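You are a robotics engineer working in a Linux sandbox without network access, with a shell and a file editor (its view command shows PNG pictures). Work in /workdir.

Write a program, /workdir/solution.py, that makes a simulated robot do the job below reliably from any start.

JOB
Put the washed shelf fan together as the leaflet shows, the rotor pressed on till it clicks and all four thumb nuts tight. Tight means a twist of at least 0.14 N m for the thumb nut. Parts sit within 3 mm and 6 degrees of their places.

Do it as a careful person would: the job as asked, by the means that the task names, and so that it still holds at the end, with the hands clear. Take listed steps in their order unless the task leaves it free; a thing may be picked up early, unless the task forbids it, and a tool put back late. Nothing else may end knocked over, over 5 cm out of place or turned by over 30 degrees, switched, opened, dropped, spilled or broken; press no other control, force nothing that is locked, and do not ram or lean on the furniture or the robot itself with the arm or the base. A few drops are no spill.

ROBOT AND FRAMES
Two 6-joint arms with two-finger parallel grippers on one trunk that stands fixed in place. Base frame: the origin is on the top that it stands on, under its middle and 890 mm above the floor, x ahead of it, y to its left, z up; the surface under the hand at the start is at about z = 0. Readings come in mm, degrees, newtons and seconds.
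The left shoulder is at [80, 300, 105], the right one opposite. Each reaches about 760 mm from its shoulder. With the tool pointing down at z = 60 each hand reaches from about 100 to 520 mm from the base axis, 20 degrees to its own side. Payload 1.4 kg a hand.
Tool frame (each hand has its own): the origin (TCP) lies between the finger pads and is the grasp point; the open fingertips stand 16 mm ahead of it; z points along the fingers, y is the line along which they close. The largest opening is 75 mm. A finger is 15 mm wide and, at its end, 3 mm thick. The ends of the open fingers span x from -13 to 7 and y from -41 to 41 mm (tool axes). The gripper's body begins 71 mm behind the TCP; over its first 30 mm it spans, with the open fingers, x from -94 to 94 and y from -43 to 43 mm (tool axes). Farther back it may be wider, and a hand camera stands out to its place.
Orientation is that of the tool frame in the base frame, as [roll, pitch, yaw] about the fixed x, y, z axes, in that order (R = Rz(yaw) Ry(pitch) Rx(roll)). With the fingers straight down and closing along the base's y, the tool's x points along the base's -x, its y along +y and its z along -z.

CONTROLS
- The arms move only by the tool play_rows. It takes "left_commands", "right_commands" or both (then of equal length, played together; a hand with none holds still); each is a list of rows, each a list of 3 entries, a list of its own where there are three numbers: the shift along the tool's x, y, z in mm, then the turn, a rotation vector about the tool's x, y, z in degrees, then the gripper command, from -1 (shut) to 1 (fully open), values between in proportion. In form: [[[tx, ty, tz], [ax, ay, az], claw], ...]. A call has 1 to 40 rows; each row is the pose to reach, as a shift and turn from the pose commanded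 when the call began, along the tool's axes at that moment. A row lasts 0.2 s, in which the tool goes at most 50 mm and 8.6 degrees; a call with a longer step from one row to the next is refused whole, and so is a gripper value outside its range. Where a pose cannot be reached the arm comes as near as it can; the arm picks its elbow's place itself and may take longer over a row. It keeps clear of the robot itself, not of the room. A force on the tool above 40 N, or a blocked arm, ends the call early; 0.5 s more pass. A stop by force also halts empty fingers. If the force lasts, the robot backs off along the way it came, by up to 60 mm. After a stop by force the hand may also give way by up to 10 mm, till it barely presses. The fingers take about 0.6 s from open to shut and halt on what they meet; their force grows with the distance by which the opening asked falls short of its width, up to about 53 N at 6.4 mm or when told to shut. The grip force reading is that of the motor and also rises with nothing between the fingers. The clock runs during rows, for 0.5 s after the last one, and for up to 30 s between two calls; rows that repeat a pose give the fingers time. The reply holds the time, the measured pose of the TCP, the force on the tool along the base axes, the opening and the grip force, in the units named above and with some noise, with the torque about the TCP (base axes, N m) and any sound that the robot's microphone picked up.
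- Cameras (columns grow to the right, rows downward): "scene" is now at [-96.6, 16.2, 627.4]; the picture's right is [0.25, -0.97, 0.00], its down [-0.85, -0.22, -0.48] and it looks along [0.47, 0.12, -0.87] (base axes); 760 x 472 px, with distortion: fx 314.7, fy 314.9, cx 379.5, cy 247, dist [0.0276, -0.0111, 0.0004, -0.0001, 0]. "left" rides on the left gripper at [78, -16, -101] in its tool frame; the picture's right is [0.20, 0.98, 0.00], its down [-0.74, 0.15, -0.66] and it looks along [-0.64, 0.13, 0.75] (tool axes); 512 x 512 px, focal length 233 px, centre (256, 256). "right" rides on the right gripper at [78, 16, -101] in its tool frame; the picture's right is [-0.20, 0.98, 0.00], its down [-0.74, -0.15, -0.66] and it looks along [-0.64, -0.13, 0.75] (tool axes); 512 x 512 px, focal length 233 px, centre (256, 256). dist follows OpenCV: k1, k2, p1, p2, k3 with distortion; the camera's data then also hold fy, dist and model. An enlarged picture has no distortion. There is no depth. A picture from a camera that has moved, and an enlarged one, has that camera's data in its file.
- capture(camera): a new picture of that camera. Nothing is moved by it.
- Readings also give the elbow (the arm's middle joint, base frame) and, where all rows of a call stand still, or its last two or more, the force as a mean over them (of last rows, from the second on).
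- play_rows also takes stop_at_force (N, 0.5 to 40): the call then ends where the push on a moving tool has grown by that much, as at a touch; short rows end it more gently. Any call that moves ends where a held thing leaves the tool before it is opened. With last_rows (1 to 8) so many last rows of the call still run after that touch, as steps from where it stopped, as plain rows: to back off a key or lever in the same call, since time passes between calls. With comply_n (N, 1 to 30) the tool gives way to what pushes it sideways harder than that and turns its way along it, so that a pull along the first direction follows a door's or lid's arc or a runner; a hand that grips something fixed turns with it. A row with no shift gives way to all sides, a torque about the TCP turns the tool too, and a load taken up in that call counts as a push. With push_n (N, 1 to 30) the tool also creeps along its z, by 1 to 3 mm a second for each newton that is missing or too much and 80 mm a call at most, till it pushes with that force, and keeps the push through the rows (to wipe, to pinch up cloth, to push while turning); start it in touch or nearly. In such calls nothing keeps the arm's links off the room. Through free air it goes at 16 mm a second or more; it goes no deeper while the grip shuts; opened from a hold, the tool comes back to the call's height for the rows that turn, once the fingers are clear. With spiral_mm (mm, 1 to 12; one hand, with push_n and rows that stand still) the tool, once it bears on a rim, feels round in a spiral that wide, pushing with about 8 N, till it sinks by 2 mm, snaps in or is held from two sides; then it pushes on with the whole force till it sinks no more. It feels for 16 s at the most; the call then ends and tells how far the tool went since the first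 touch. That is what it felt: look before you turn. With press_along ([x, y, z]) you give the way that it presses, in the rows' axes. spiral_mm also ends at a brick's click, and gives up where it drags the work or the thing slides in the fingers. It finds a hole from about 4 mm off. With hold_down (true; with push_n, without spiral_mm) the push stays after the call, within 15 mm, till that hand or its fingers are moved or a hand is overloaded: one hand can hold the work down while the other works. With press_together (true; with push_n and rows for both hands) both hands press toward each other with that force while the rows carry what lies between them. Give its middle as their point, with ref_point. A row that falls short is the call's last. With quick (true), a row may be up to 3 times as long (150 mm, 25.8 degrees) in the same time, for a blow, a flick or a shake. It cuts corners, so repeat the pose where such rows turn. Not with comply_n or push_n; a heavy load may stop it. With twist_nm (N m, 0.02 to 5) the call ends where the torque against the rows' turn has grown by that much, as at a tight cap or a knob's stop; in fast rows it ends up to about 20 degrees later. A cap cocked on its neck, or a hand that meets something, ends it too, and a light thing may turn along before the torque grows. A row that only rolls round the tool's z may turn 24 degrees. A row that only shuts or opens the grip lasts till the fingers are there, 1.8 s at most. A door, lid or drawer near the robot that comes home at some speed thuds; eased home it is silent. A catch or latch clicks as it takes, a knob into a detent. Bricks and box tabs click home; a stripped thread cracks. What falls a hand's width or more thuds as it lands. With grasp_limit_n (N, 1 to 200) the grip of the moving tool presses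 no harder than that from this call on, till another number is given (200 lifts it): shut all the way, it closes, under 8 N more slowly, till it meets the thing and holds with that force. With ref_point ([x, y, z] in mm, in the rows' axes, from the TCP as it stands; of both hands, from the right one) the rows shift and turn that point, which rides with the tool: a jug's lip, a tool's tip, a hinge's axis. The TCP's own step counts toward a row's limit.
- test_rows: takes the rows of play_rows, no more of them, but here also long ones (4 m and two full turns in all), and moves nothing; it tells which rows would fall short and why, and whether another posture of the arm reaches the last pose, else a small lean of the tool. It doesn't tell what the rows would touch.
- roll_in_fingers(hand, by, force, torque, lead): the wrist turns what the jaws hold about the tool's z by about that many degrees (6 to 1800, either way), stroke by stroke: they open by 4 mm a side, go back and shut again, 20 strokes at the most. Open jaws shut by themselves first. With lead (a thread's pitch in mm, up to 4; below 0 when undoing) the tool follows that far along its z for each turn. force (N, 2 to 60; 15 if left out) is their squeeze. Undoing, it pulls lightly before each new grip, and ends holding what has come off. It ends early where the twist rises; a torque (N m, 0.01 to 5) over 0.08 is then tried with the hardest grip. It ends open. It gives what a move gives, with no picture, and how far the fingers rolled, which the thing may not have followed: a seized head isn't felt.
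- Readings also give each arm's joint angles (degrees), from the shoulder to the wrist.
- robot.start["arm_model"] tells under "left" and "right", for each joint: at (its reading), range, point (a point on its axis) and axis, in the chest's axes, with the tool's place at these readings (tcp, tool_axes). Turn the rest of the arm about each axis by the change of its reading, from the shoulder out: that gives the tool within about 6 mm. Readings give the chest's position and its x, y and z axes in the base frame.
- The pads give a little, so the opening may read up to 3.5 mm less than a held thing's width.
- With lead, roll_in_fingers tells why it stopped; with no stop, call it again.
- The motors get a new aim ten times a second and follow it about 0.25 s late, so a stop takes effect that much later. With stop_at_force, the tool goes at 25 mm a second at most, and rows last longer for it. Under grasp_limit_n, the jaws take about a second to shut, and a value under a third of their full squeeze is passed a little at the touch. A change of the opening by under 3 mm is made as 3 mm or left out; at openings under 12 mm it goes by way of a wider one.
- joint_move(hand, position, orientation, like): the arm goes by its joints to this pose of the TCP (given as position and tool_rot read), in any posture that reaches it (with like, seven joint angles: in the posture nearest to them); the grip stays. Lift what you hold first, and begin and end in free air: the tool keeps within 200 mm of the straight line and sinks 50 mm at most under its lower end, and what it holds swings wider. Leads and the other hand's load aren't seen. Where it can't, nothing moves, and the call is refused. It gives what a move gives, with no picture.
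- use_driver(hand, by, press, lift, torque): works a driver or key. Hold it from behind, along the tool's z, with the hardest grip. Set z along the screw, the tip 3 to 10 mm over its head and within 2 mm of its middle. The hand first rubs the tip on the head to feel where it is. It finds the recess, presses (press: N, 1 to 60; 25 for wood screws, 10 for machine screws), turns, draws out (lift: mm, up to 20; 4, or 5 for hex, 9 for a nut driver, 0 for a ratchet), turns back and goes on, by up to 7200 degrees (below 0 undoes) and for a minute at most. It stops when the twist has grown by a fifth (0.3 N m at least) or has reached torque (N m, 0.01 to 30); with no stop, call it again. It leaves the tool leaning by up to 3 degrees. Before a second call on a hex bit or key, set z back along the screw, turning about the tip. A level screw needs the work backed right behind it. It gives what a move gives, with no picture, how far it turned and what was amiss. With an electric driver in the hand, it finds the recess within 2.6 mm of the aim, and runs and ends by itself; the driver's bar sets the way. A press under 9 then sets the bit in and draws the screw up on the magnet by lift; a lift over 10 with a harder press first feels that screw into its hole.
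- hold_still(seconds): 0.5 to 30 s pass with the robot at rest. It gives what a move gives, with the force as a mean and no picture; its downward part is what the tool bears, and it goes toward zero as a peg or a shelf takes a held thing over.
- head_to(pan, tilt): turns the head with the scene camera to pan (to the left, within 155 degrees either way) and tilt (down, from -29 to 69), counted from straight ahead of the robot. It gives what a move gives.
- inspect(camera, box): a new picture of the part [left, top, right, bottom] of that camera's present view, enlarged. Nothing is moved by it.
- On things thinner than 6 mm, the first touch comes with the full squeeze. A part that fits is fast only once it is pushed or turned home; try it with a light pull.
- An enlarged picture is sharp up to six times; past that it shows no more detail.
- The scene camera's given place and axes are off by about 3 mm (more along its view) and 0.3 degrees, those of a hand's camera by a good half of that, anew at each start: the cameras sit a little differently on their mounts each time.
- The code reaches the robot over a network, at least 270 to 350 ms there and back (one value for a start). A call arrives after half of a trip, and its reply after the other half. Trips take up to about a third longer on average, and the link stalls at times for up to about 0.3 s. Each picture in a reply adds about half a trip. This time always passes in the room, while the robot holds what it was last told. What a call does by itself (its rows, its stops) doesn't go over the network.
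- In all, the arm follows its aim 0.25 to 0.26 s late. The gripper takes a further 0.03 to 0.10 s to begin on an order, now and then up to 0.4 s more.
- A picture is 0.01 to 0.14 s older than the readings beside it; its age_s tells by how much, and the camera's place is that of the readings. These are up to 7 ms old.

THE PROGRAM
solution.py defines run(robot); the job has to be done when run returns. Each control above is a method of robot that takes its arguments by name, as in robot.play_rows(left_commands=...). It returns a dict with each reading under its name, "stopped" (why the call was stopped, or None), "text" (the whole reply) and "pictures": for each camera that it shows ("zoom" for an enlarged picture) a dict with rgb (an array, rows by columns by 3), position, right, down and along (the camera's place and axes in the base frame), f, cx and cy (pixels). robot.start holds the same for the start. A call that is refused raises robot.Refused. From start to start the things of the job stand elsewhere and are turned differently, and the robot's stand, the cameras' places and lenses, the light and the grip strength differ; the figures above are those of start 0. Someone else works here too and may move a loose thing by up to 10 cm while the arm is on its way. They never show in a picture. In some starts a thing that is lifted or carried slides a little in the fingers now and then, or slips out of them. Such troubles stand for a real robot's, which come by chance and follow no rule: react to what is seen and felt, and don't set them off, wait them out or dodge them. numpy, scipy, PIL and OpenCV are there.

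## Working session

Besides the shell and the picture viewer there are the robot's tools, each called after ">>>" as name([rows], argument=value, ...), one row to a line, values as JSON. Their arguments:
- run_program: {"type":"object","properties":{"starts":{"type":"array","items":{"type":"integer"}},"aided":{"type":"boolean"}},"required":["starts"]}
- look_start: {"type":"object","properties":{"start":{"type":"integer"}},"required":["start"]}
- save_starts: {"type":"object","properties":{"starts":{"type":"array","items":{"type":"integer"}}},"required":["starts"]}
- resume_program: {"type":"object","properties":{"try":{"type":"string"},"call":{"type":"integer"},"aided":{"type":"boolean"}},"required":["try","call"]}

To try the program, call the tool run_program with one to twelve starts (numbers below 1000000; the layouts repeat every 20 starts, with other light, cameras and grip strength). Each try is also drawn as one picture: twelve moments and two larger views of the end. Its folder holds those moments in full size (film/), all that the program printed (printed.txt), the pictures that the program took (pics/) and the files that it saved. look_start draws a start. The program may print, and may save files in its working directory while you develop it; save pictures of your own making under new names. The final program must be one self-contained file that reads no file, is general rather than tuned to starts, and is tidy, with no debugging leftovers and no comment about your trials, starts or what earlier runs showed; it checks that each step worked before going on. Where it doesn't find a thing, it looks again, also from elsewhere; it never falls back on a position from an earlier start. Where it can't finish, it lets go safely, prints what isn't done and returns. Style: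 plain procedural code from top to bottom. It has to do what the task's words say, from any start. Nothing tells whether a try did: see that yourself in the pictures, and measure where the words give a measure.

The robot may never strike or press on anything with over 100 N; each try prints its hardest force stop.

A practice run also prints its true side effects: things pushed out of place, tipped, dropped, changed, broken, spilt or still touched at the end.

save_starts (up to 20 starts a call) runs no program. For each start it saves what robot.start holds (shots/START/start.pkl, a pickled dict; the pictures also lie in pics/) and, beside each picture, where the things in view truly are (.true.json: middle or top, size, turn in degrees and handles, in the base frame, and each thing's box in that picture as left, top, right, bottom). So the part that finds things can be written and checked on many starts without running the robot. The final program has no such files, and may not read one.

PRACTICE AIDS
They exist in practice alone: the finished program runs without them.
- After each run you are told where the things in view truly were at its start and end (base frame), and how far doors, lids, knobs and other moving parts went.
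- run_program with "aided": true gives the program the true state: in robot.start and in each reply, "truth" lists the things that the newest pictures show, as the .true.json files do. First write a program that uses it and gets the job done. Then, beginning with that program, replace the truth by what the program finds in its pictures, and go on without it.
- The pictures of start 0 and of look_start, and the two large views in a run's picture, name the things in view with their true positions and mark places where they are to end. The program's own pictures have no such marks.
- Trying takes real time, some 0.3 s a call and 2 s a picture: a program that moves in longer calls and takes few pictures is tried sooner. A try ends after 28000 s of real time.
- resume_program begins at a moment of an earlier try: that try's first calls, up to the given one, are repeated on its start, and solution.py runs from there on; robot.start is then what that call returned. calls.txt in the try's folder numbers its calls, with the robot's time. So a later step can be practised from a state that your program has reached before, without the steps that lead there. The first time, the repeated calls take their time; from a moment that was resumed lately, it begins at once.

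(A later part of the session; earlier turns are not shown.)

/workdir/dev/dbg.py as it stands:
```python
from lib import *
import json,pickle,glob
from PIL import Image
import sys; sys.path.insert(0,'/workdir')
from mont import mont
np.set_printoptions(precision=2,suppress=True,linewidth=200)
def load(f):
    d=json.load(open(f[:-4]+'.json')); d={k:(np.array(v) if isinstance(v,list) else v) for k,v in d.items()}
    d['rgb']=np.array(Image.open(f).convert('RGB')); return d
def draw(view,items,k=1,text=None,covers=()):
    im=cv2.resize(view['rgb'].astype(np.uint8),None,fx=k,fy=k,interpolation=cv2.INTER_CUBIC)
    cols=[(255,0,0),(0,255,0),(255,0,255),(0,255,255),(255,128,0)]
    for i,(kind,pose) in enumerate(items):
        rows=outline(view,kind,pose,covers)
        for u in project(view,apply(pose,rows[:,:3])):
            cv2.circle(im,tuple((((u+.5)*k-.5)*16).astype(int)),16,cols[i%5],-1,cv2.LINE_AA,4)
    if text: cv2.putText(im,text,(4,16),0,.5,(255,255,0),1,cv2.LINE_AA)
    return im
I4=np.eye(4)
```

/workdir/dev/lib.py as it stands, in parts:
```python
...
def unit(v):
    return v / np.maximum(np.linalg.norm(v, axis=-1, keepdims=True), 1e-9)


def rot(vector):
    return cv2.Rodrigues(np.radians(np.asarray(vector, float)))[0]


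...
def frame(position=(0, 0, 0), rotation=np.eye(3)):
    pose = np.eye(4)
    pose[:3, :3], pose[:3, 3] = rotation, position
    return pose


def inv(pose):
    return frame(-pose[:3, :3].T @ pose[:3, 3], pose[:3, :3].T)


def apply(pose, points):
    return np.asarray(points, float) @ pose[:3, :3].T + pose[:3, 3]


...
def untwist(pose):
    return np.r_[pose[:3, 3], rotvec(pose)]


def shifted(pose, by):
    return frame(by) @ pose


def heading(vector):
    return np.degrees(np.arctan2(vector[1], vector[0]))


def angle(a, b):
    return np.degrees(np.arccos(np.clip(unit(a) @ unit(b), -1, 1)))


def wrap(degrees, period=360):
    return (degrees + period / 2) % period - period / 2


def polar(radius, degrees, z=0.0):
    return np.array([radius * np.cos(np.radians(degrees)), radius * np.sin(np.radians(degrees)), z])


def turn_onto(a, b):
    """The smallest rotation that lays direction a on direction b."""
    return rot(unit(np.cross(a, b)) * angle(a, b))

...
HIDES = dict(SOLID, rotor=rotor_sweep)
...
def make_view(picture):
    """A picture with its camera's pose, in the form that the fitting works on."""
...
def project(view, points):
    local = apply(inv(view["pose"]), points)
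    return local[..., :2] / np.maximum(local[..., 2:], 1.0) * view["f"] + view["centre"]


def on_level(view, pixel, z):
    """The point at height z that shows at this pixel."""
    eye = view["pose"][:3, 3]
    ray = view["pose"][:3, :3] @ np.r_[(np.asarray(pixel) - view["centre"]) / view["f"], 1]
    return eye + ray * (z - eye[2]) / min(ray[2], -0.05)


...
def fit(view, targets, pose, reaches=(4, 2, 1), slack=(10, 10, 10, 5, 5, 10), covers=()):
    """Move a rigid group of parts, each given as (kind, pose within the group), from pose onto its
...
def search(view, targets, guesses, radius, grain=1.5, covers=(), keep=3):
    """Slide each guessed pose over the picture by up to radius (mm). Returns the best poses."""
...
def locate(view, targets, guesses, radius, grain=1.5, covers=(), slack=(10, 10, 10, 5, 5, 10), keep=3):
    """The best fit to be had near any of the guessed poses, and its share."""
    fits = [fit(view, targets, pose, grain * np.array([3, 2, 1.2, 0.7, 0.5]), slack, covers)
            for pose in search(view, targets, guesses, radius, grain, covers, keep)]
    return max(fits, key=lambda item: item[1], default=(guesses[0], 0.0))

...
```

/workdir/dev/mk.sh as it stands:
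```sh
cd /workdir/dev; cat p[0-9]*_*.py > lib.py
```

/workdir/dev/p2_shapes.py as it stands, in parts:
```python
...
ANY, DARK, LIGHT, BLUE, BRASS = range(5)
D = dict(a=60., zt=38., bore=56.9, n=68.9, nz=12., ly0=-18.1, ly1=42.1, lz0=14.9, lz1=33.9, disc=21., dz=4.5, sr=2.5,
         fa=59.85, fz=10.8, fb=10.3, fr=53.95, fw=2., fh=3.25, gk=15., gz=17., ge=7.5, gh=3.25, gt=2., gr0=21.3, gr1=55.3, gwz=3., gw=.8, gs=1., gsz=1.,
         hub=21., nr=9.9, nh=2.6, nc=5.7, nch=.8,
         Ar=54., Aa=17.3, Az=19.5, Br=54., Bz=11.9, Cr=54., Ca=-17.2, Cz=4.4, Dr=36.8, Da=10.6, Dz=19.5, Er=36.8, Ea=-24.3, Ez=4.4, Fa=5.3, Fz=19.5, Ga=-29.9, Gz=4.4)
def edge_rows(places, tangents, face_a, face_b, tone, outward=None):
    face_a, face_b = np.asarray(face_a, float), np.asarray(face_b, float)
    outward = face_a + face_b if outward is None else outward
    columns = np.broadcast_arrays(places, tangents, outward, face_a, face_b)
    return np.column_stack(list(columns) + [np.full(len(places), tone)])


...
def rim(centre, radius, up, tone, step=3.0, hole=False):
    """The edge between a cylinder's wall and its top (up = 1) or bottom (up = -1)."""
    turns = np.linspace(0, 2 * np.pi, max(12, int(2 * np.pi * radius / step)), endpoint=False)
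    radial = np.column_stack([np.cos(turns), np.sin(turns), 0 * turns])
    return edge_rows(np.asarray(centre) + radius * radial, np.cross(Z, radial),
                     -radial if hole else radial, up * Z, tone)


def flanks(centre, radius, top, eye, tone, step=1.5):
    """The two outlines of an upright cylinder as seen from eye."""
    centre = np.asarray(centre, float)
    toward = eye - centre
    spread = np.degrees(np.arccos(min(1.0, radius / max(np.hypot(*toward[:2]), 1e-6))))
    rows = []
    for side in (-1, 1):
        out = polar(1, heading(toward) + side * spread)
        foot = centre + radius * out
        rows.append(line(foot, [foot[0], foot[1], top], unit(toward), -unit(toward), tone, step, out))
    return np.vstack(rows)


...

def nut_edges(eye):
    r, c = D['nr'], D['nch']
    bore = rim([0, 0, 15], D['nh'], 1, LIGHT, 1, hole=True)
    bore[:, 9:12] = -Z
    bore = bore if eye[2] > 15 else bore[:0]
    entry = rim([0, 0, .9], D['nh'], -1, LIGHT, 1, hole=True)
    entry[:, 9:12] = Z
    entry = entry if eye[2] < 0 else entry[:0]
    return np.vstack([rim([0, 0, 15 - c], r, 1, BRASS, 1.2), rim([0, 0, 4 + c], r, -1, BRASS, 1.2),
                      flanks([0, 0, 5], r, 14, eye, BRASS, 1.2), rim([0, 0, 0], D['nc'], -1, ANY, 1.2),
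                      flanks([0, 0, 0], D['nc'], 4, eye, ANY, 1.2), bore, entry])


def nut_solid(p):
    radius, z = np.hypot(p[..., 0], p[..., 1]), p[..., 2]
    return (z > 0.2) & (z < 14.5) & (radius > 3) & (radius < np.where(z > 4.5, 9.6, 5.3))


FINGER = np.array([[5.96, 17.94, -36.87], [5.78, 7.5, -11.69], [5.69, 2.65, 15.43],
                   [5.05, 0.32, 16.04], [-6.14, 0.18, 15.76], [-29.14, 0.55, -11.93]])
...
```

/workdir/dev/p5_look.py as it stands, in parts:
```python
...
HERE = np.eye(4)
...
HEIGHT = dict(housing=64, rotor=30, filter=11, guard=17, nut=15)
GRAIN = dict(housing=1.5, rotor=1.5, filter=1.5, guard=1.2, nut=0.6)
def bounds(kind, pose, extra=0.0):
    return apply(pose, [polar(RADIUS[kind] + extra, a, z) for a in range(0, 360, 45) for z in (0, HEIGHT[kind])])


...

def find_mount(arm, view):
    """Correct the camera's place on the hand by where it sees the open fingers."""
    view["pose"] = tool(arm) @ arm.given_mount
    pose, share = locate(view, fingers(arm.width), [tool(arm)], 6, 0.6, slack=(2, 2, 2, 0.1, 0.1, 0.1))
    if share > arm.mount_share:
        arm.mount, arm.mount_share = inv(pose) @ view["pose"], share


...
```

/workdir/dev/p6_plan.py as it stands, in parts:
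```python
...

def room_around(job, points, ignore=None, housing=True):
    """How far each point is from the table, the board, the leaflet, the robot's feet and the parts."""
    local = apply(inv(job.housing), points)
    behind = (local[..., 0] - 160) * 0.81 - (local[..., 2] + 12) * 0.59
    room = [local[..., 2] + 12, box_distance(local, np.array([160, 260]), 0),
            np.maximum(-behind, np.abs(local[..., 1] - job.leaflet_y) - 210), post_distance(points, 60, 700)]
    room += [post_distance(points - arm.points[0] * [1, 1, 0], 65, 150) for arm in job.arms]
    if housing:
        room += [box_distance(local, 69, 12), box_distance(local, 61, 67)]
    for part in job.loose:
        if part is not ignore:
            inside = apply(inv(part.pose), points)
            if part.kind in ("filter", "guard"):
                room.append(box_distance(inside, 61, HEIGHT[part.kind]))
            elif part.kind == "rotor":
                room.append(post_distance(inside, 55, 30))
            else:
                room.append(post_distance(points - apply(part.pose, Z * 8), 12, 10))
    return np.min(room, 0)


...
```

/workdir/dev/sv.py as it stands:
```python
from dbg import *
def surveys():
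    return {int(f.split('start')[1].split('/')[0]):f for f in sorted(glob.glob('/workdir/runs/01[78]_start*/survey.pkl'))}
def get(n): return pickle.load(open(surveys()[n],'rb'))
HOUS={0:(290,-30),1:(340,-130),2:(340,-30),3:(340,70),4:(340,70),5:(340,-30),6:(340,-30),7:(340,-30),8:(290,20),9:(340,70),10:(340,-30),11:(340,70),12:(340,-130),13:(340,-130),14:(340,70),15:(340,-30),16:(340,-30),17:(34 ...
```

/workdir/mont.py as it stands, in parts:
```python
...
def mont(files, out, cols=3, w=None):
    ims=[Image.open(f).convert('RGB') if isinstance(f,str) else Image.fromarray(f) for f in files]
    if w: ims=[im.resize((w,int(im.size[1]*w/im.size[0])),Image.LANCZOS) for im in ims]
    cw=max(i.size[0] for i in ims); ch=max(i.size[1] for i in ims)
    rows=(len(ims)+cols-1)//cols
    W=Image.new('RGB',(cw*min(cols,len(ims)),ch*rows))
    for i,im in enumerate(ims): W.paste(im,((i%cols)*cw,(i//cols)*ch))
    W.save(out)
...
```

```bash
cd /workdir/dev; cat > p8_survey.py <<'E'
# ---------------------------------------------------------------- finding the things

BOARD = np.array([160, 260])
YAWS = dict(rotor=range(0, 50, 10), filter=range(0, 90, 15), guard=range(0, 90, 15))
NUT_MIDDLE = Z * 8


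def past_board(job, point):
    """How far a point lies beyond the board's edge (below 0: inside), and the way out there."""
    local = apply(inv(job.housing), point)[:2]
    over = np.abs(local) - BOARD
    out = np.maximum(over, 0) if over.max() > 0 else np.eye(2)[over.argmax()]
    return over.max(), job.housing[:3, :3] @ unit(np.r_[out * np.sign(local), 0])


def ground(job, point):
    return job.housing[2, 3] - 12 * (past_board(job, point)[0] > 2)


def on_leaflet(job, view, point):
    """Whether the sight line to this point meets the leaflet, whose drawings look like the parts."""
    eye, end = apply(inv(job.housing), [view["pose"][:3, 3], point])
    before, behind = leaflet_depth(eye), leaflet_depth(end)
    return behind > 0 and abs((eye + (end - eye) * before / (before - behind))[1] - job.leaflet_y) < 215


def find_leaflet(job, view):
    """Measure where along the board's far edge the leaflet stands, by its two side edges."""
    places, up = np.arange(-500, 500, 2), np.linspace(20, 90, 8)
    points = np.stack(np.broadcast_arrays(160 + 0.59 * up[:, None], places, 0.81 * up[:, None] - 12), -1)
    pixels = project(view, apply(job.housing, points)).astype(np.float32)
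    image = cv2.remap(view["rgb"], pixels[..., 0], pixels[..., 1], cv2.INTER_LINEAR, borderMode=cv2.BORDER_REPLICATE)
    paper = np.median(image.min(-1), 0)
    rise = (np.roll(paper, -2) - np.roll(paper, 2)) / (np.roll(paper, -2) + np.roll(paper, 2) + 30)
    band = cv2.blur(np.minimum(paper, 150)[None], (205, 1))[0] / 150
    score = np.maximum(np.roll(rise, 105), 0) + np.maximum(-np.roll(rise, -105), 0) + band
    job.leaflet_y = places[110:-110][score[110:-110].argmax()]


def nut_pose(middle, axis):
    turn = turn_onto(Z, axis) if axis[2] > -0.99 else rot(X * 180)
    return frame(middle - turn @ NUT_MIDDLE, turn)


def resting_nuts(view, point, floor):
    """The ways in which a nut that shows at this point can lie: upright, upside down, on its side."""
    def lying(axis, height):
        return nut_pose(on_level(view, project(view, point), floor + height), axis)
    return [[lying(Z, 8)], [lying(-Z, 7)], [lying(polar(1, a), 10) for a in range(0, 360, 20)]]


def measure_nut(view, point, floor, radius, covers, slack):
    fits = [locate(view, [("nut", HERE)], guesses, radius, GRAIN["nut"], covers, slack)
            for guesses in resting_nuts(view, point, floor)]
    print("     nut shares", [round(f[1], 2) for f in fits])  #dbg
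    return max(fits, key=lambda item: item[1])


def brass_spots(job, view):
    """Where brass of about a nut's size shows in a picture, the largest spot first."""
    red, green, blue = np.moveaxis(cv2.GaussianBlur(view["rgb"], (0, 0), 0.7), -1, 0)
    brass = ((green - blue) / (red + 25) > 0.4) & (red > 0.95 * green)
    brass = cv2.morphologyEx(brass.astype(np.uint8), cv2.MORPH_CLOSE, np.ones((5, 5)))
    _, _, stats, centres = cv2.connectedComponentsWithStats(brass)
    spots = []
    for (_, _, width, height, area), pixel in zip(stats[1:], centres[1:]):
        point = on_level(view, pixel, job.housing[2, 3] + 8)
        size = (np.linalg.norm(point - view["pose"][:3, 3]) / view["f"]) ** 2 * area
        if 30 < size < 1500 and past_board(job, point)[0] < 220 and not on_leaflet(job, view, point):
            spots.append((size, point))
    return [point for _, point in sorted(spots, key=lambda item: -item[0])]


def missing(job, kind):
    count = sum(part.kind == kind for part in job.loose) + sum(k == kind for k, _ in job.done)
    return (4 if kind == "nut" else 1) - count


def find_nuts(job, view, close_up):
    for point in brass_spots(job, view):
        known = [part.pose for part in job.loose if part.kind == "nut"] + [job.housing @ p for k, p in job.done if k == "nut"]
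        pixel = project(view, point)
        apart = [np.linalg.norm(on_level(view, pixel, middle[2]) - middle) for middle in (apply(p, NUT_MIDDLE) for p in known)]
        if missing(job, "nut") == 0 or min(apart, default=99) < 16:
            continue
        floor = ground(job, point)
        on_top = apply(inv(job.housing), on_level(view, pixel, job.housing[2, 3] + 61))
        if np.abs(on_top[:2]).max() < 60:
            if missing(job, "guard") or any(part.kind == "guard" for part in job.loose):
                continue
            floor = job.housing[2, 3] + 53
        near = close_up(bounds("nut", frame(point), 20))
        pose, share = measure_nut(near, point, floor, 10, built_covers(job), (8, 8, 8, 3, 3, 3))
        if share > 0.5:
            pose = shifted(pose, on_level(near, project(near, apply(pose, NUT_MIDDLE)), floor + 8) - apply(pose, NUT_MIDDLE))
            job.loose.append(SimpleNamespace(kind="nut", pose=pose))


def likely_places(view, targets, middle, yaws):
    """The places, best first, where the outlines show anywhere around middle."""
    grid = sorted(((x, y) for x in range(-220, 221, 110) for y in range(-330, 331, 110)), key=np.linalg.norm)
    guesses = [frame(middle + [x, y, 0], rot(Z * yaw)) for x, y in grid for yaw in yaws]
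    places = []
    for pose in search(view, targets, guesses, 60, 2.5, keep=200):
        if all(np.linalg.norm(pose[:3, 3] - other) > 40 for other in places):
            places.append(pose[:3, 3])
    return places


def resting_poses(job, view, kind, point):
    """The ways in which a large part that shows at this point can lie: flat, or over the board's edge."""
    over, out = past_board(job, point)
    board, pixel = job.housing[2, 3], project(view, point)
    ways = [(board, 0)] * int(over < 12) + [(board - 3, 12)] * int(-15 < over < 85) + [(board - 12, 0)] * int(over > 40)
    return [[frame(on_level(view, pixel, z), rot(np.cross(Z, out) * tilt) @ rot(Z * yaw)) for yaw in YAWS[kind]]
            for z, tilt in ways]


def find_part(job, view, close_up, kind):
    others = [part.pose[:3, 3] for part in job.loose if part.kind != "nut"] + [job.housing[:3, 3]]
    places = [point for point in likely_places(view, [(kind, HERE)], job.housing[:3, 3], YAWS[kind])
              if min(np.linalg.norm(point - others, axis=1)) > 85 and not on_leaflet(job, view, point)]
    for point in places[:3]:
        near = close_up(bounds(kind, frame(point), 20))
        fits = [locate(near, [(kind, HERE)], guesses, 18, GRAIN[kind], built_covers(job), (10, 10, 2, 4, 4, 10))
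                for guesses in resting_poses(job, near, kind, point)]
        print("     ", kind, "shares", [round(f[1], 2) for f in fits])  #dbg
        pose, share = max(fits, key=lambda item: item[1])
        if share > 0.5:
            job.loose.append(SimpleNamespace(kind=kind, pose=pose))
            return


def find_housing(job, view, close_up):
    targets = [("housing", HERE), ("nest", HERE)]
    for point in likely_places(view, targets, np.array([330, 0, 12]), (-12, 0, 12))[:2]:
        near = close_up(bounds("housing", frame(point), 10))
        guesses = [frame(point, rot(Z * yaw)) for yaw in range(-18, 19, 6)]
        pose, share = locate(near, targets, guesses, 18, slack=(10, 10, 0.01, 0.01, 0.01, 10))
        if share > 0.5:
            job.housing = fit(near, targets[:1], pose, (1.5, 1, 0.7), (1.5, 1.5, 0.01, 0.01, 0.01, 1))[0]
            return
E
cat >> p6_plan.py <<'E'
E
python - <<'E'
s=open('p6_plan.py').read()
s=s.replace('''def room_around(job''','''def leaflet_depth(points):
    """How far points (housing's frame) are behind the leaflet, which leans back from the board's far edge."""
    return (points[..., 0] - 160) * 0.81 - (points[..., 2] + 12) * 0.59


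def room_around(job''')
s=s.replace('''    behind = (local[..., 0] - 160) * 0.81 - (local[..., 2] + 12) * 0.59
''','')
s=s.replace("np.maximum(-behind,","np.maximum(-leaflet_depth(local),")
open('p6_plan.py','w').write(s)
s=open('p5_look.py').read()
s=s.replace('''def find_mount''','''def built_covers(job):
    """What the housing and the parts on it hide."""
    return [(housing_solid, job.housing)] + [(HIDES[kind], job.housing @ place) for kind, place in job.done]


def find_mount''')
open('p5_look.py','w').write(s)
E
sh mk.sh
cat > t11.py <<'E'
from sv import *
import time,lib,sys
for n in (list(map(int,sys.argv[1:])) or surveys()):
    s=get(n); v=make_view(s['wide']); h=HOUS[n%20]
    job=SimpleNamespace(housing=None,loose=[],done=[])
    def close_up(points):
        c=points.mean(0); best=min(s['zooms'],key=lambda z:np.linalg.norm(c-z[1]['centre'])+50*((z[0]=='nut')!=(np.ptp(points[:,0])<80)))
        if np.linalg.norm((c-best[1]['centre'])[:2])<25: return make_view(best[2])
        print('      no zoom at',c); return v
    print(n); t0=time.time()
    find_housing(job,v,close_up)
    print('  housing',untwist(job.housing)-np.r_[h,12,0,0,0])
    find_leaflet(job,v); print('  leaflet',job.leaflet_y)
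    for k in ('filter','rotor','guard'): find_part(job,v,close_up,k)
    find_nuts(job,v,close_up)
    off=job.housing[:3,3]-np.r_[h,12]
    for p in job.loose:
        c=apply(p.pose,Z*HEIGHT[p.kind]/2); t=min([t for t in s['truth'] if p.kind in t['name']],key=lambda t:np.linalg.norm(c-t['centre']))
        tilt=angle(p.pose[:3,2],Z)
        print('  ',p.kind,c-t['centre']-off,round(tilt),t['tilt'],'<<<<<<' if abs(tilt-t['tilt'])>6 or np.linalg.norm(c-t['centre']-off)>6 else '')
    print('  missing',[k for k in ('filter','rotor','guard','nut') if missing(job,k)],round(time.time()-t0,1))
E
python t11.py > /tmp/o.txt; head -42 /tmp/o.txt; grep -B0 "^[0-9]\|<<<\|missing \['\|no zoom" /tmp/o.txt | tr '\n' ' '; grep leaflet /tmp/o.txt | tr '\n' ' '
```

```text
20
  housing [-0.9   4.92  0.   -0.   -0.    0.28]
  leaflet 60
      filter shares [0.87]
      rotor shares [0.96]
      guard shares [0.43]
      no zoom at [ 521.03 -235.22   20.5 ]
      guard shares [0.46, 0.47]
      no zoom at [81.61  4.36 20.5 ]
      guard shares [0.3, 0.3]
     nut shares [0.5, 0.41, 0.42]
     nut shares [0.66, 0.37, 0.4]
     nut shares [0.6, 0.35, 0.49]
     nut shares [0.68, 0.44, 0.56]
   filter [-1.11  0.05  2.25] 0 0 
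   rotor [-3.12  0.17  4.34] 1 0 
   nut [ 1.67  2.79 -0.5 ] 0 0 
   nut [ 1.11  1.76 -0.5 ] 1 0 
   nut [ 1.84  1.77 -0.5 ] 2 0 
   nut [ 1.44  1.83 -0.5 ] 1 0 
  missing ['guard'] 10.4
21
  housing [-2.15 -1.09 -0.    0.    0.   -0.21]
  leaflet -72
      filter shares [0.9, 0.51]
      rotor shares [0.29, 0.91]
      no zoom at [ 444.33 -438.54   20.5 ]
      guard shares [0.29, 0.27]
      no zoom at [ 343.95 -432.94   20.5 ]
      guard shares [0.45, 0.5]
     nut shares [0.67, 0.46, 0.55]
     nut shares [0.72, 0.48, 0.51]
     nut shares [0.75, 0.47, 0.37]
     nut shares [0.43, 0.48, 0.65]
   filter [-0.4   0.87 -1.32] 0 0 
   rotor [ 2.04 -0.54 -0.97] 14 14 
   guard [ -68.18 -126.52  -11.64] 1 0 <<<<<<
   nut [-0.17 -1.49 -0.5 ] 1 0 
   nut [ 0.57 -1.96 -0.5 ] 1 0 
   nut [ 0.52  0.68 -0.5 ] 2 0 
   nut [ 2.23  0.2  -2.  ] 89 90 
  missing [] 10.6
20 --       no zoom at [ 521.03 -235.22   20.5 ] --       no zoom at [81.61  4.36 20.5 ] --   missing ['guard'] 10.4 21 --       no zoom at [ 444.33 -438.54   20.5 ] --       no zoom at [ 343.95 -432.94   20.5 ] --    guard [ -68.18 -126.52  -11.64] 1 0 <<<<<< -- 22       no zoom at [345.23 -32.86  44.  ] --       no zoom at [568.47 -72.39  20.5 ] --       no zoom at [ 576.6  -241.71   20.5 ] --    guard [170.13 -34.67 -11.2 ] 1 0 <<<<<< --   missing ['nut'] 9.3 23 --       no zoom at [285.25 391.13  20.5 ] --       no zoom at [ 576.09 -132.45   20.5 ] --    guard [183.43   6.95 -11.66] 1 0 <<<<<< --    nut [0.08 1.65 0.  ] 90 0 <<<<<<   missing ['nut'] 8.4 24 --       no zoom at [ 65.69 357.91  20.5 ] --       no zoom at [465.79  94.8   20.5 ] --   missing ['guard'] 7.9 25       no zoom at [336.06 -22.6   44.  ] --       no zoom at [ 156.39 -309.17   20.5 ] --       no zoom at [  96.86 -335.89   20.5 ] --   missing ['guard']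 9.0 26       no zoom at [339.17 -25.15  44.  ] --   missing ['nut'] 7.8 27       no zoom at [345.33 -32.83  44.  ] --   missing ['nut'] 6.3 28       no zoom at [286.11  24.25  44.  ] --       no zoom at [545.46 -24.03  20.5 ] --       no zoom at [ 521.08 -183.91   20.5 ] -- 29 --       no zoom at [ 574.39 -138.94   20.5 ] --       no zoom at [ 526.34 -134.91   20.5 ] --   missing ['guard', 'nut'] 8.6 30       no zoom at [345.31 -30.31  44.  ] --       no zoom at [ 504.96 -183.78   20.5 ] --       no zoom at [ 244.12 -333.55   20.5 ] --   missing ['guard', 'nut'] 7.5 31 --    nut [-3.34 -1.74 -0.5 ] 1 180 <<<<<<   missing ['nut'] 6.6 32 --       no zoom at [ 307.97 -442.35   20.5 ] --    guard [-82.64 -75.08  -2.97] 12 0 <<<<<< -- 33 --       no zoom at [ 332.72 -409.46   20.5 ] --    guard [-60.57 -36.85  -1.9 ] 13 1 <<<<<< --   missing ['nut'] 5.7 34 --       no zoom at [ 68.62 361.22  20.5 ] --       no zoom at [ 474.08 -133.96   20.5 ] --    nut [ 4.    2.29 -0.  ] 90 0 <<<<<< --   missing ['guard'] 7.2 35       no zoom at [336.05 -32.64  44.  ] --   missing ['nut'] 5.5 36       no zoom at [336.04 -30.13  44.  ] --   missing ['nut'] 6.9 37       no zoom at [345.28 -30.32  44.  ] --       no zoom at [ 129.95 -313.5    20.5 ] --       no zoom at [ 482.23 -233.31   20.5 ] --    nut [-2.16  0.19 -0.5 ] 0 180 <<<<<<   missing ['guard', 'nut'] 8.1 38 --       no zoom at [ 273.43 -422.6    20.5 ] --    guard [ 46.09 -89.82  -2.97] 12 0 <<<<<< -- 39       no zoom at [342.18 -27.74  44.  ] --       no zoom at [ 568.91 -232.19   20.5 ] --    guard [164.78 -30.44 -11.31] 1 0 <<<<<<   leaflet 60   leaflet -72   leaflet 226   leaflet 224   leaflet -70   leaflet -70   leaflet -70   leaflet 226   leaflet 222   leaflet 58   leaflet -70   leaflet 224   leaflet -72   leaflet -72   leaflet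 -70   leaflet -72   leaflet -72   leaflet -72   leaflet -72   leaflet 220 
```

```bash
cd /workdir/dev; cat > t12.py <<'E'
from sv import *
ims=[]
for n,i in ((20,0),(20,2),(21,2),(22,2),(23,0),(23,1),(26,1),(27,1),(31,0),(31,1),(32,0),(34,2),(35,1),(36,3),(37,1),(33,0),(30,0),(29,1)):
    s=get(n); k,t,p=[z for z in s['zooms'] if z[0]=='nut'][i]; v=make_view(p); c=np.array(t['centre'])
    floor=0 if c[2]<12 else 12
    fits=[locate(v,[('nut',HERE)],g,10,.6,(),(8,8,8,3,3,3)) for g in resting_nuts(v,c,floor)]
    j={0:0,180:1,90:2}[t['tilt']]; pose=fits[j][0]
    im=draw(v,[('nut',pose)],3); u=(project(v,apply(pose,Z*8))*3).astype(int)
    im=np.ascontiguousarray(im[u[1]-128:u[1]+128,u[0]-128:u[0]+128]); cv2.putText(im,f"{n} "+str([round(f[1],2) for f in fits]),(2,14),0,.5,(255,255,255),1); ims.append(im)
mont(ims,'/tmp/n.png',6)
E
python t12.py
```

```text
(no output)
```

View /tmp/n.png

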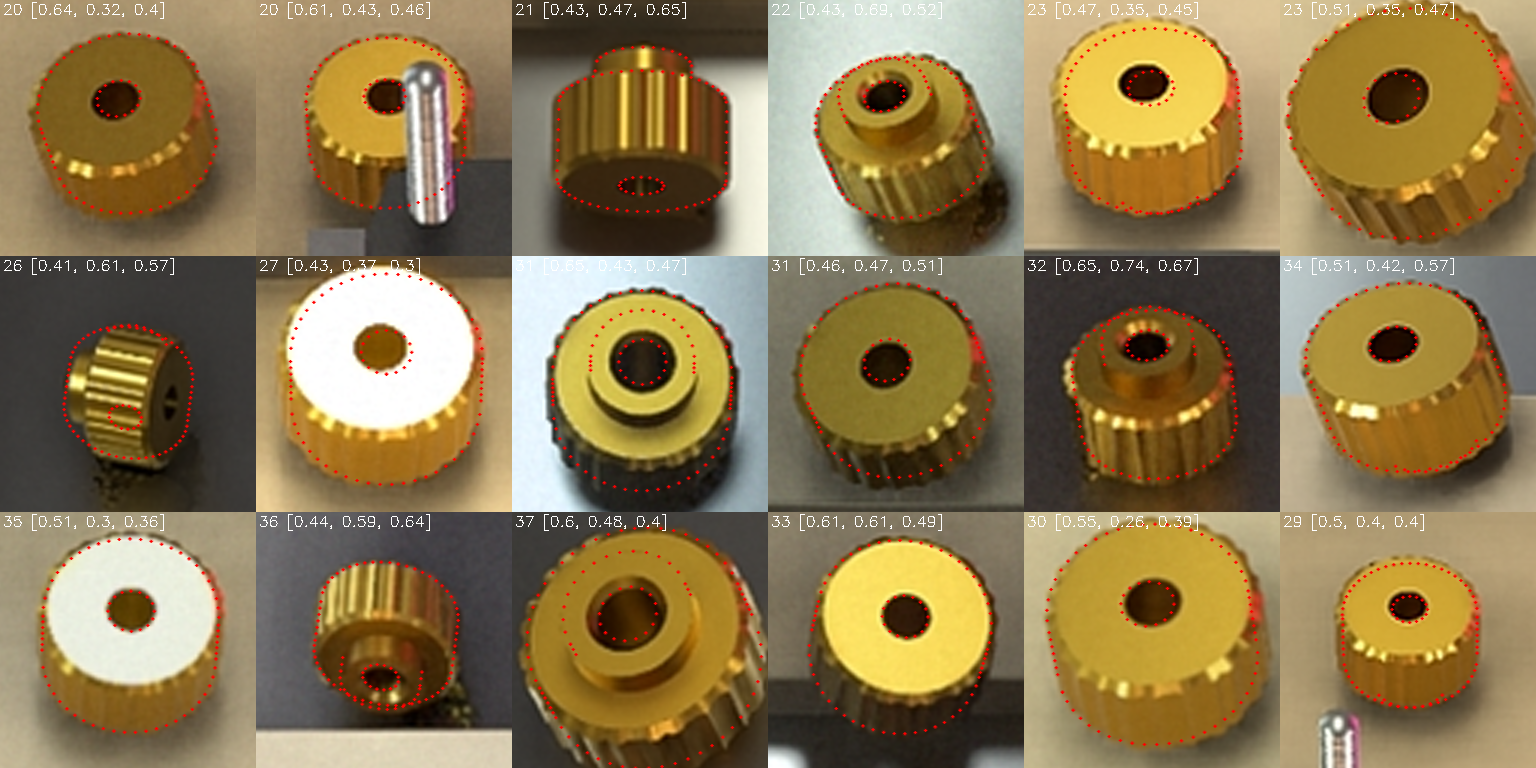

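```bash
cd /workdir/dev; cat calib.py; python - <<'E'
from sv import *
for n in (20,21,22,31):
    for k,t,p in get(n)['zooms']:
        if k=='nut': print(t)
# rectify top faces of a few nuts at their true height
ims=[]
for n,i in ((23,0),(23,1),(27,1),(35,1),(37,0),(37,2),(37,1),(31,0),(22,2),(32,0)):
    s=get(n); k,t,p=[z for z in s['zooms'] if z[0]=='nut'][i]; v=make_view(p); c=np.array(t['centre'])
    floor=0 if c[2]<12 else 12
    g=resting_nuts(v,c,floor)[{0:0,180:1,90:2}[t['tilt']]]
    pose,_=locate(v,[('nut',HERE)],g,10,.6,(),(8,8,.01,.01,.01,.01))
    top=apply(pose,Z*(15 if t['tilt']==0 else 0))
    xs=np.arange(-150,150)/10; P=np.stack(np.broadcast_arrays(-xs[:,None],-xs[None],0),-1)+top
    u=project(v,P).astype(np.float32); im=cv2.remap(v['rgb'],u[...,0],u[...,1],cv2.INTER_CUBIC).clip(0,255).astype(np.uint8)
    for r in (3,6,10,11): cv2.ellipse(im,(150,150),(r*10,r*10),0,200,250,(255,0,0),1); cv2.ellipse(im,(150,150),(r*10,r*10),0,20,70,(255,0,0),1)
    ims.append(im)
mont(ims,'/tmp/n.png',5)
E
```

```text
from dbg import *
import lib
from scipy.optimize import least_squares
def bundle(kind,items,names,iters=4,fixed_c=True):
    """items: list of [view,pose]; adjust D[names] (+ edge bias, + principal point shift)"""
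    for it in range(iters):
        data=[]
        for item in items:
            v=item[0]; item[1],s=fit(v,[(kind,I4)],item[1],(1.5,1,1),slack=(30,30,30,20,20,20))
            pose=item[1]; eye=apply(inv(pose),v['pose'][:3,3]); allrows=EDGES[kind](eye)
            rows=outline(v,kind,pose)
            idx=[np.argmin(np.abs(allrows[:,:9]-r[:9]).sum(1)) for r in rows]
            px,n,sc=edge_normals(v,pose,rows)
            off,st=find_edges(v,px,n,rows[:,15],max(2.5,1.5*np.median(sc)))
            ok=st[:,0]>0.1
            cols=[]
            for nm in names:
                D[nm]+=1e-4; r2=EDGES[kind](eye); D[nm]-=1e-4
                if len(r2)!=len(allrows):
                    D[nm]-=1e-4; r2=EDGES[kind](eye); D[nm]+=1e-4; sg=-1
                else: sg=1
                cols.append(sg*np.sum((project(v,apply(pose,r2[idx,:3]))-px)*n,1)/1e-4)
            cols.append(np.ones(len(rows)))
            Jp=np.column_stack([np.sum((project(v,apply(pose@twist(.01*e),rows[:,:3]))-px)*n,1)/.01 for e in np.eye(6)])
            data.append((off[ok,0],np.column_stack(cols)[ok],Jp[ok],s))
        k=len(names)+1; N=sum(len(d[0]) for d in data); A=np.zeros((N,k+6*len(data))); b=np.zeros(N); i=0
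        for j,(o,Js,Jp,s) in enumerate(data):
            A[i:i+len(o),:k]=Js; A[i:i+len(o),k+6*j:k+6*j+6]=Jp; b[i:i+len(o)]=o; i+=len(o)
        x=np.zeros(A.shape[1])
        for c in (3,2,1.5,1,.7,.5,.5,.5):
            w=1/(1+((b-A@x)/c)**2)**2; H=A.T@(A*w[:,None])+np.eye(len(x))*.05; x=np.linalg.solve(H,A.T@(w*b))
        for nm,d in zip(names,x): D[nm]+=d
        for j,item in enumerate(items): item[1]=item[1]@twist(x[k+6*j:k+6*j+6])
    sd=np.sqrt(np.diag(np.linalg.inv(H)))*.4
    print(kind,' '.join(f'{nm}={D[nm]:.2f}({e:.2f})' for nm,e in zip(names,sd)),'bias px %.2f'%x[k-1],'mad',np.median(np.abs(b-A@x)).round(2),np.array([d[3] for d in data]))
if __name__=='__main__':
    L=pickle.load(open('../runs/005_start2/log.pkl','rb'))
    truth=dict(housing=((340,-30,12),0,[0]),rotor=((294,224,12),148,range(0,51,8)),filter=((224,-198,12),145,[0]),guard=((422,-210,12),-95,[0]),nut=((420,260,15),0,[0]))
    items={k:[] for k in truth}; ims=[]
    for i,l in enumerate(L):
        k=l['name']; c,yaw,ys=truth[k]
        if i in(6,7): c=(302,162,12)
        for key in('zoom','full'):
            if k=='nut' and key=='full' or (i in(6,7) and key=='zoom'): continue
            v=make_view(l[key])
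            p,s=locate(v,[(k,I4)],[frame(c,rot(Z*(yaw+y))@rot(X*180*(k=='nut'))) for y in ys],25,.6 if k=='nut' else 1.5)
            if key=='zoom' or i in(6,7): print(i,k,l['h'],round(s,2),p[:3,3]-c,rotvec(p[:3,:3]@(rot(Z*yaw)@rot(X*180*(k=='nut'))).T))
            if s>.35: items[k].append([v,p])
    for n,kind,c,yaw in ((6,'housing',(286,-28,12),0),(7,'rotor',(163,163,12),67),(8,'guard',(139,-20,12),101),(9,'filter',(208,-208,12),-86)):
        v=make_view(load(f'../runs/002_start0/pics/{n:03d}_zoom.png')); items[kind].append([v,locate(v,[(kind,I4)],[frame(c,rot(Z*yaw))],10)[0]])
    bundle('housing',items['housing'],'zt bore n nz ly0 ly1 lz0 lz1 disc dz sr'.split())
    bundle('filter',items['filter'],'fa fz fb fr fw fh'.split())
    bundle('guard',items['guard'],'gk gz ge gh gr0 gr1 gwz gw gsz'.split())
    bundle('rotor',items['rotor'],'hub Ar Aa Az Bz Cr Ca Cz Dr Da Dz Er Ea Ez Fa Fz Ga Gz'.split())
    bundle('nut',items['nut'],'nr nh nc'.split())
    pickle.dump((items,dict(D)),open('/tmp/items.pkl','wb'))
    mont([draw(items[k][i][0],[(k,items[k][i][1])]) for k,i in(('housing',2),('filter',4),('guard',4),('rotor',2),('nut',1),('nut',2))],'/tmp/a.png',3)
{'name': 'thumb nut', 'centre': [319.0, 150.0, 20.0], 'size': [20.0, 20.0, 15.0], 'yaw': -132.0, 'tilt': 0, 'foot_top_z': [12.0, 27.0]}
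{'name': 'thumb nut', 'centre': [443.0, 216.0, 20.0], 'size': [20.0, 20.0, 15.0], 'yaw': -31.0, 'tilt': 0, 'foot_top_z': [12.0, 27.0]}
{'name': 'thumb nut', 'centre': [377.0, 29.0, 20.0], 'size': [20.0, 20.0, 15.0], 'yaw': -171.0, 'tilt': 0, 'foot_top_z': [12.0, 27.0]}
{'name': 'thumb nut', 'centre': [417.0, 109.0, 20.0], 'size': [20.0, 20.0, 15.0], 'yaw': -126.0, 'tilt': 0, 'foot_top_z': [12.0, 27.0]}
{'name': 'thumb nut', 'centre': [493.0, 85.0, 20.0], 'size': [20.0, 20.0, 15.0], 'yaw': 104.0, 'tilt': 0, 'foot_top_z': [12.0, 27.0]}
{'name': 'thumb nut', 'centre': [196.0, -77.0, 20.0], 'size': [20.0, 20.0, 15.0], 'yaw': -117.0, 'tilt': 0, 'foot_top_z': [12.0, 27.0]}
{'name': 'thumb nut', 'centre': [164.0, 9.0, 10.0], 'size': [20.0, 20.0, 15.0], 'yaw': -90.0, 'tilt': 90, 'foot_top_z': [-3.0, 22.0]}
{'name': 'thumb nut', 'centre': [464.0, -36.0, 20.0], 'size': [20.0, 20.0, 15.0], 'yaw': -81.0, 'tilt': 0, 'foot_top_z': [12.0, 27.0]}
{'name': 'thumb nut', 'centre': [533.0, 180.0, 8.0], 'size': [20.0, 20.0, 15.0], 'yaw': 46.0, 'tilt': 0, 'foot_top_z': [0.0, 15.0]}
{'name': 'thumb nut', 'centre': [206.0, 69.0, 20.0], 'size': [20.0, 20.0, 15.0], 'yaw': 142.0, 'tilt': 0, 'foot_top_z': [12.0, 27.0]}
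{'name': 'thumb nut', 'centre': [420.0, 260.0, 8.0], 'size': [20.0, 20.0, 15.0], 'yaw': -15.0, 'tilt': 180, 'foot_top_z': [0.0, 15.0]}
{'name': 'thumb nut', 'centre': [397.0, 160.0, 20.0], 'size': [20.0, 20.0, 15.0], 'yaw': -45.0, 'tilt': 0, 'foot_top_z': [12.0, 27.0]}
{'name': 'thumb nut', 'centre': [148.0, 0.0, 8.0], 'size': [20.0, 20.0, 15.0], 'yaw': -9.0, 'tilt': 180, 'foot_top_z': [0.0, 15.0]}
{'name': 'thumb nut', 'centre': [190.0, 136.0, 20.0], 'size': [20.0, 20.0, 15.0], 'yaw': 64.0, 'tilt': 0, 'foot_top_z': [12.0, 27.0]}
{'name': 'thumb nut', 'centre': [247.0, 171.0, 20.0], 'size': [20.0, 20.0, 15.0], 'yaw': 21.0, 'tilt': 0, 'foot_top_z': [12.0, 27.0]}
{'name': 'thumb nut', 'centre': [447.0, 322.0, 20.0], 'size': [20.0, 20.0, 15.0], 'yaw': 91.0, 'tilt': 0, 'foot_top_z': [12.0, 27.0]}
```

View /tmp/n.png

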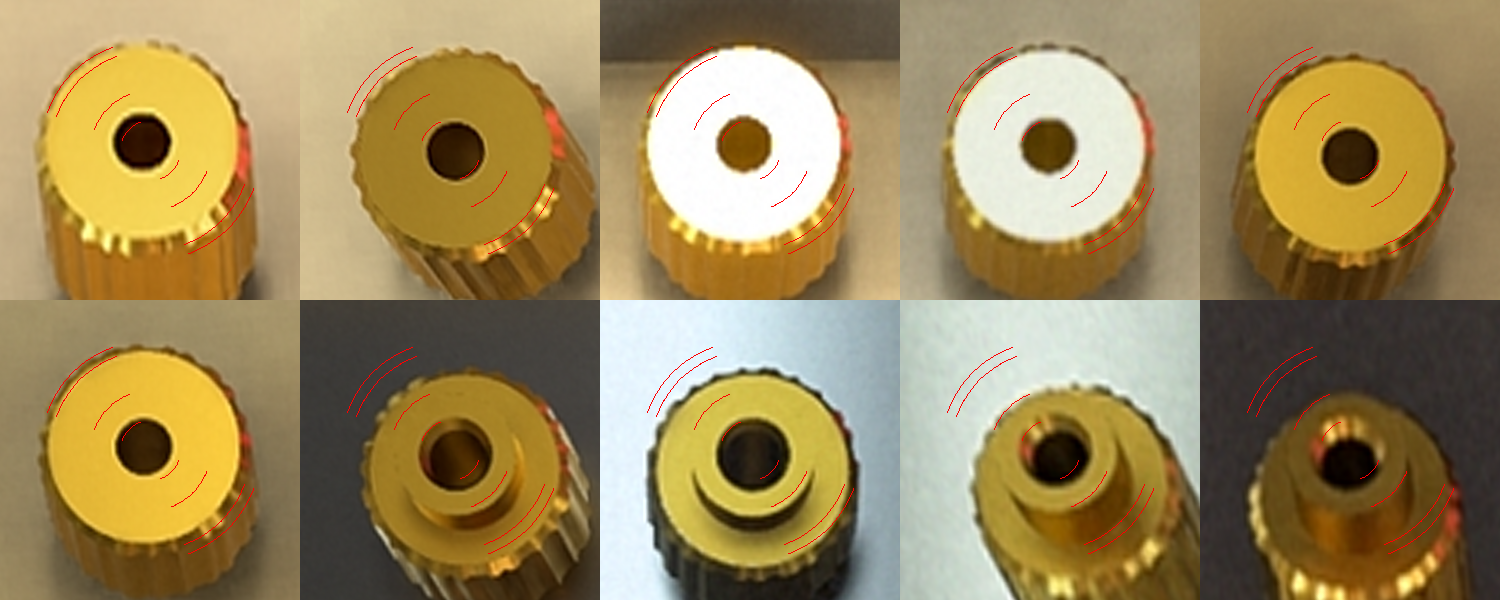

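```bash
cd /workdir/dev; python - <<'E'
s=open('p2_shapes.py').read()
a=s.index('def nut_edges'); b=s.index('FINGER = ')
s=s[:a]+'''def nut_edges(eye):
    r, c = D['nr'], D['nch']
    rows = [rim([0, 0, 15 - c], r, 1, BRASS, 1.2), rim([0, 0, 4 + c], r, -1, BRASS, 1.2), flanks([0, 0, 5], r, 14, eye, BRASS, 1.2),
            flanks([0, 0, 0], D['nc'], 4, eye, ANY, 1.2)]
    if eye[2] > 25:
        rows += [ring(Z * 15, D['nf'], ANY, 2.0), ring(Z * 15, D['nh'], DARK, 0.6)]
    if eye[2] < -10:
        rows += [ring(Z * 4, D['nf'], ANY, 2.0), ring(Z * 0, D['nk'], ANY, 1.0), ring(Z * 0, D['nc'], ANY, 1.2)]
    else:
        rows.append(rim([0, 0, 0], D['nc'], -1, ANY, 1.2))
    return np.vstack(rows)


def nut_solid(p):
    radius, z = np.hypot(p[..., 0], p[..., 1]), p[..., 2]
    return (z > 0.2) & (z < 14.5) & (radius > 3) & (radius < np.where(z > 4.5, 10.0, 5.7))


'''+s[b:]
s=s.replace('''def flanks(''','''def ring(centre, radius, tone, step):
    """A level circle that shows all round."""
    rows = rim(centre, radius, 1, tone, step)
    return edge_rows(rows[:, :3], rows[:, 3:6], Z, -Z, tone, rows[:, 9:12])


def flanks(''')
s=s.replace("nr=9.9, nh=2.6, nc=5.7, nch=.8,","nr=10.45, nh=2.8, nc=6., nch=.9, nf=9.5, nk=3.7,")
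open('p2_shapes.py','w').write(s)
E
sh mk.sh; python t12.py
```

```text
(no output)
```

View /tmp/n.png

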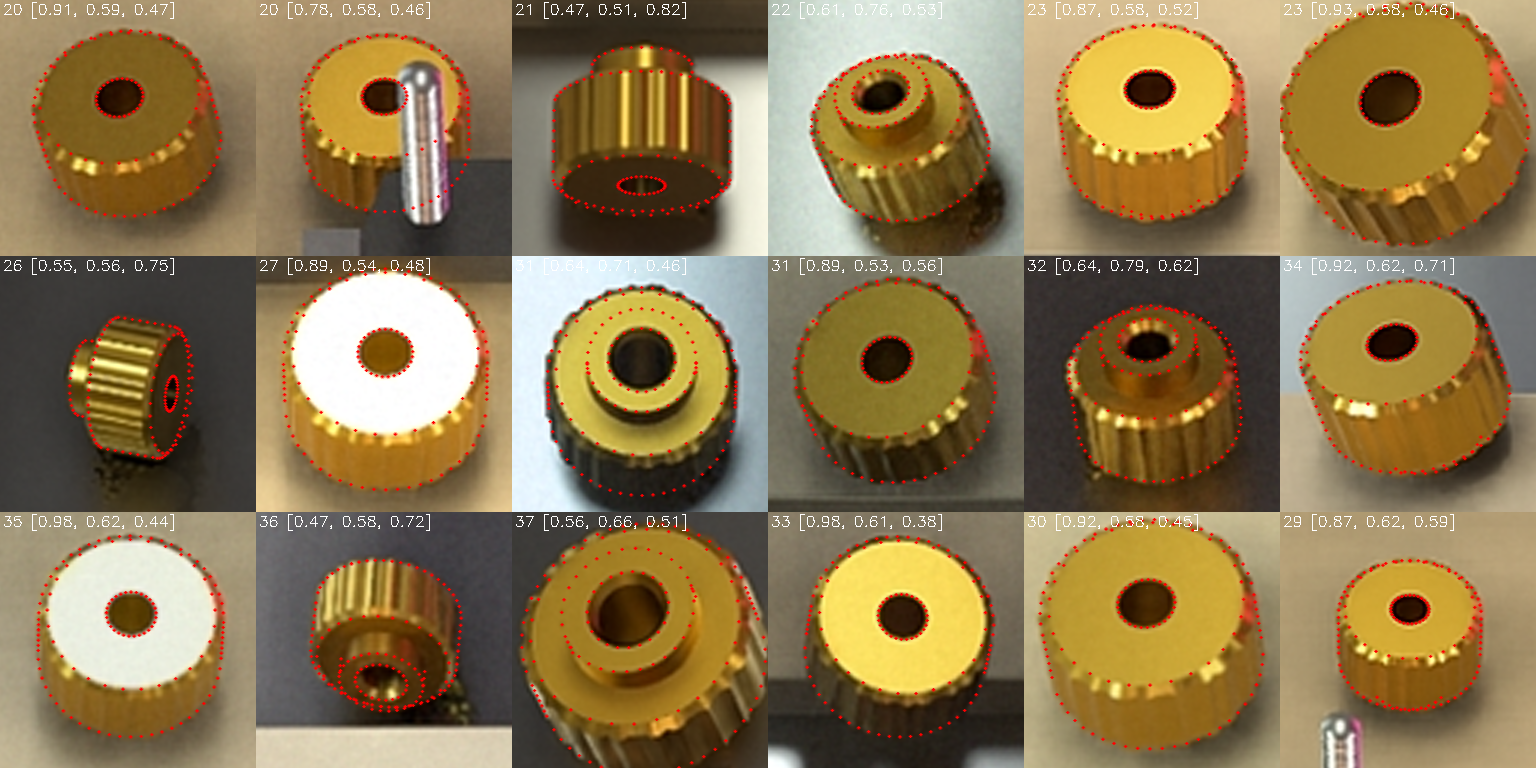

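```bash
cd /workdir/dev; python - <<'E'
s=open('p2_shapes.py').read()
s=s.replace('''        rows += [ring(Z * 4, D['nf'], ANY, 2.0), ring(Z * 0, D['nk'], ANY, 1.0), ring(Z * 0, D['nc'], ANY, 1.2)]
    else:
        rows.append(rim([0, 0, 0], D['nc'], -1, ANY, 1.2))
''','''        collar = np.vstack([ring(Z * z, D['nc'], ANY, 1.0) for z in (0, 4)])
        rows += [ring(Z * 4, D['nf'], ANY, 2.0), ring(Z * 0, D['nk'], ANY, 0.8), collar[collar[:, 6:9] @ unit(eye) > 0.1]]
    if unit(eye)[2] > -0.7:
        rows.append(rim([0, 0, 0], D['nc'], -1, ANY, 1.2))
''')
open('p2_shapes.py','w').write(s)
E
sh mk.sh; cat > t13.py <<'E'
from sv import *
import collections
acc=collections.defaultdict(list); sh=[]; dz=[]
for n in surveys():
  for k,t,p in get(n)['zooms']:
    if k!='nut': continue
    v=make_view(p); c=np.array(t['centre']); floor=0 if c[2]<12 else 12; j={0:0,180:1,90:2}[t['tilt']]
    G=resting_nuts(v,c,floor)
    fits=[locate(v,[('nut',HERE)],g,10,.6,(),(8,8,8,3,3,3)) for g in (G if j else G[:2])]
    s=[f[1] for f in fits]; sh.append((j,s[j],s[j]-max(s[:j]+s[j+1:])))
    if j==2: continue
    pose=fits[j][0]; pose=nut_pose(on_level(v,project(v,apply(pose,Z*8)),floor+8-j),Z*(1-2*j))
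    pose,_=fit(v,[('nut',HERE)],pose,(.6,.5),(2,2,.01,.01,.01,.01))
    rows,gaps,w=v['last']; g=np.take_along_axis(gaps,w.argmax(1)[:,None],1)[:,0]; ok=w.max(1)>.1
    key=[(j,round(np.hypot(*r[:2]),2),round(r[2],1) if abs(r[5])<.5 else 'flank') for r in rows]
    for kk in set(key):
        m=np.array([a==kk for a in key])&ok
        if m.sum()>3: acc[kk].append(np.median(g[m]))
for kk in sorted(acc,key=str): print(kk,len(acc[kk]),np.round([np.median(acc[kk]),np.std(acc[kk])],2))
sh=np.array(sh)
for j in range(3): print(j,np.sort(sh[sh[:,0]==j,1])[:6],np.sort(sh[sh[:,0]==j,2])[:6])
E
python t13.py
```

```text
(0, np.float64(10.45), 'flank') 73 [0.02 0.09]
(0, np.float64(10.45), np.float64(14.1)) 73 [0.01 0.06]
(0, np.float64(10.45), np.float64(4.9)) 73 [0.04 0.06]
(0, np.float64(2.8), np.float64(15.0)) 73 [-0.09  0.06]
(0, np.float64(6.0), np.float64(0.0)) 15 [0.09 0.06]
(0, np.float64(9.5), np.float64(15.0)) 73 [0.03 0.04]
(1, np.float64(10.45), 'flank') 3 [-0.04  0.03]
(1, np.float64(10.45), np.float64(14.1)) 4 [-0.01  0.1 ]
(1, np.float64(10.45), np.float64(4.9)) 4 [-0.01  0.02]
(1, np.float64(3.7), np.float64(0.0)) 4 [-0.06  0.02]
(1, np.float64(6.0), 'flank') 1 [-0.04  0.  ]
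(1, np.float64(6.0), np.float64(0.0)) 4 [0.05 0.02]
(1, np.float64(6.0), np.float64(4.0)) 4 [0.01 0.01]
(1, np.float64(9.5), np.float64(4.0)) 4 [0.05 0.03]
0 [0.78 0.8  0.83 0.86 0.86 0.87] [0.24 0.29 0.3  0.3  0.3  0.3 ]
1 [0.78 0.82 0.82 0.83] [0.18 0.18 0.21 0.22]
2 [0.72 0.75 0.82] [0.15 0.21 0.32]
```

```bash
cd /workdir/dev; sed -i 's/nr=10.45, nh=2.8, nc=6., nch=.9, nf=9.5, nk=3.7,/nr=10.46, nh=2.72, nc=6.05, nch=.9, nf=9.53, nk=3.65,/' p2_shapes.py; sh mk.sh; cat > t14.py <<'E'
from sv import *
ims=[]
for n in (20,21,23,24,25,29,32,33,38):
    s=get(n); k,t,p=[z for z in s['zooms'] if z[0]=='guard'][0]; v=make_view(p); c=np.array(t['centre'])*[1,1,0]+Z*12
    pose,sh=locate(v,[('guard',HERE)],[frame(c,rot(Z*a)) for a in range(0,90,15)],18,1.2,(),(10,10,2,4,4,10))
    print(n,round(sh,2),pose[:3,3]-c,wrap(heading(pose[:3,0])-t['yaw'],90),round(angle(pose[:3,2],Z)))
    im=draw(v,[('guard',pose)],1); u=(project(v,apply(pose,Z*8))).astype(int); u=np.clip(u,[240,200],[520,273])
    im=np.ascontiguousarray(im[u[1]-200:u[1]+200,u[0]-240:u[0]+240]); cv2.putText(im,f"{n} {sh:.2f}",(2,14),0,.5,(255,255,255),1); ims.append(im)
mont(ims,'/tmp/n.png',3)
E
python t14.py
```

```text
20 0.49 [-2.55  4.92  2.56] 3.645249801708786 2
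21 0.46 [-2.59 -1.48 -0.35] -10.248076579164575 0
23 0.45 [ 4.25 -0.75  1.05] -2.8874032840668207 1
24 0.53 [-1.26  1.76  0.69] 2.2376140105290006 0
25 0.52 [-3.87  8.17  0.27] -0.5046317244696041 0
29 0.4 [ 1.36 -4.73  1.26] -3.9796741330869168 1
32 0.48 [ 0.41 -0.84  0.34] -3.702581908930597 0
33 0.45 [1.65 1.33 0.05] -2.8648492682294915 0
38 0.65 [3.94 0.44 0.63] -0.05012602615340711 0
```

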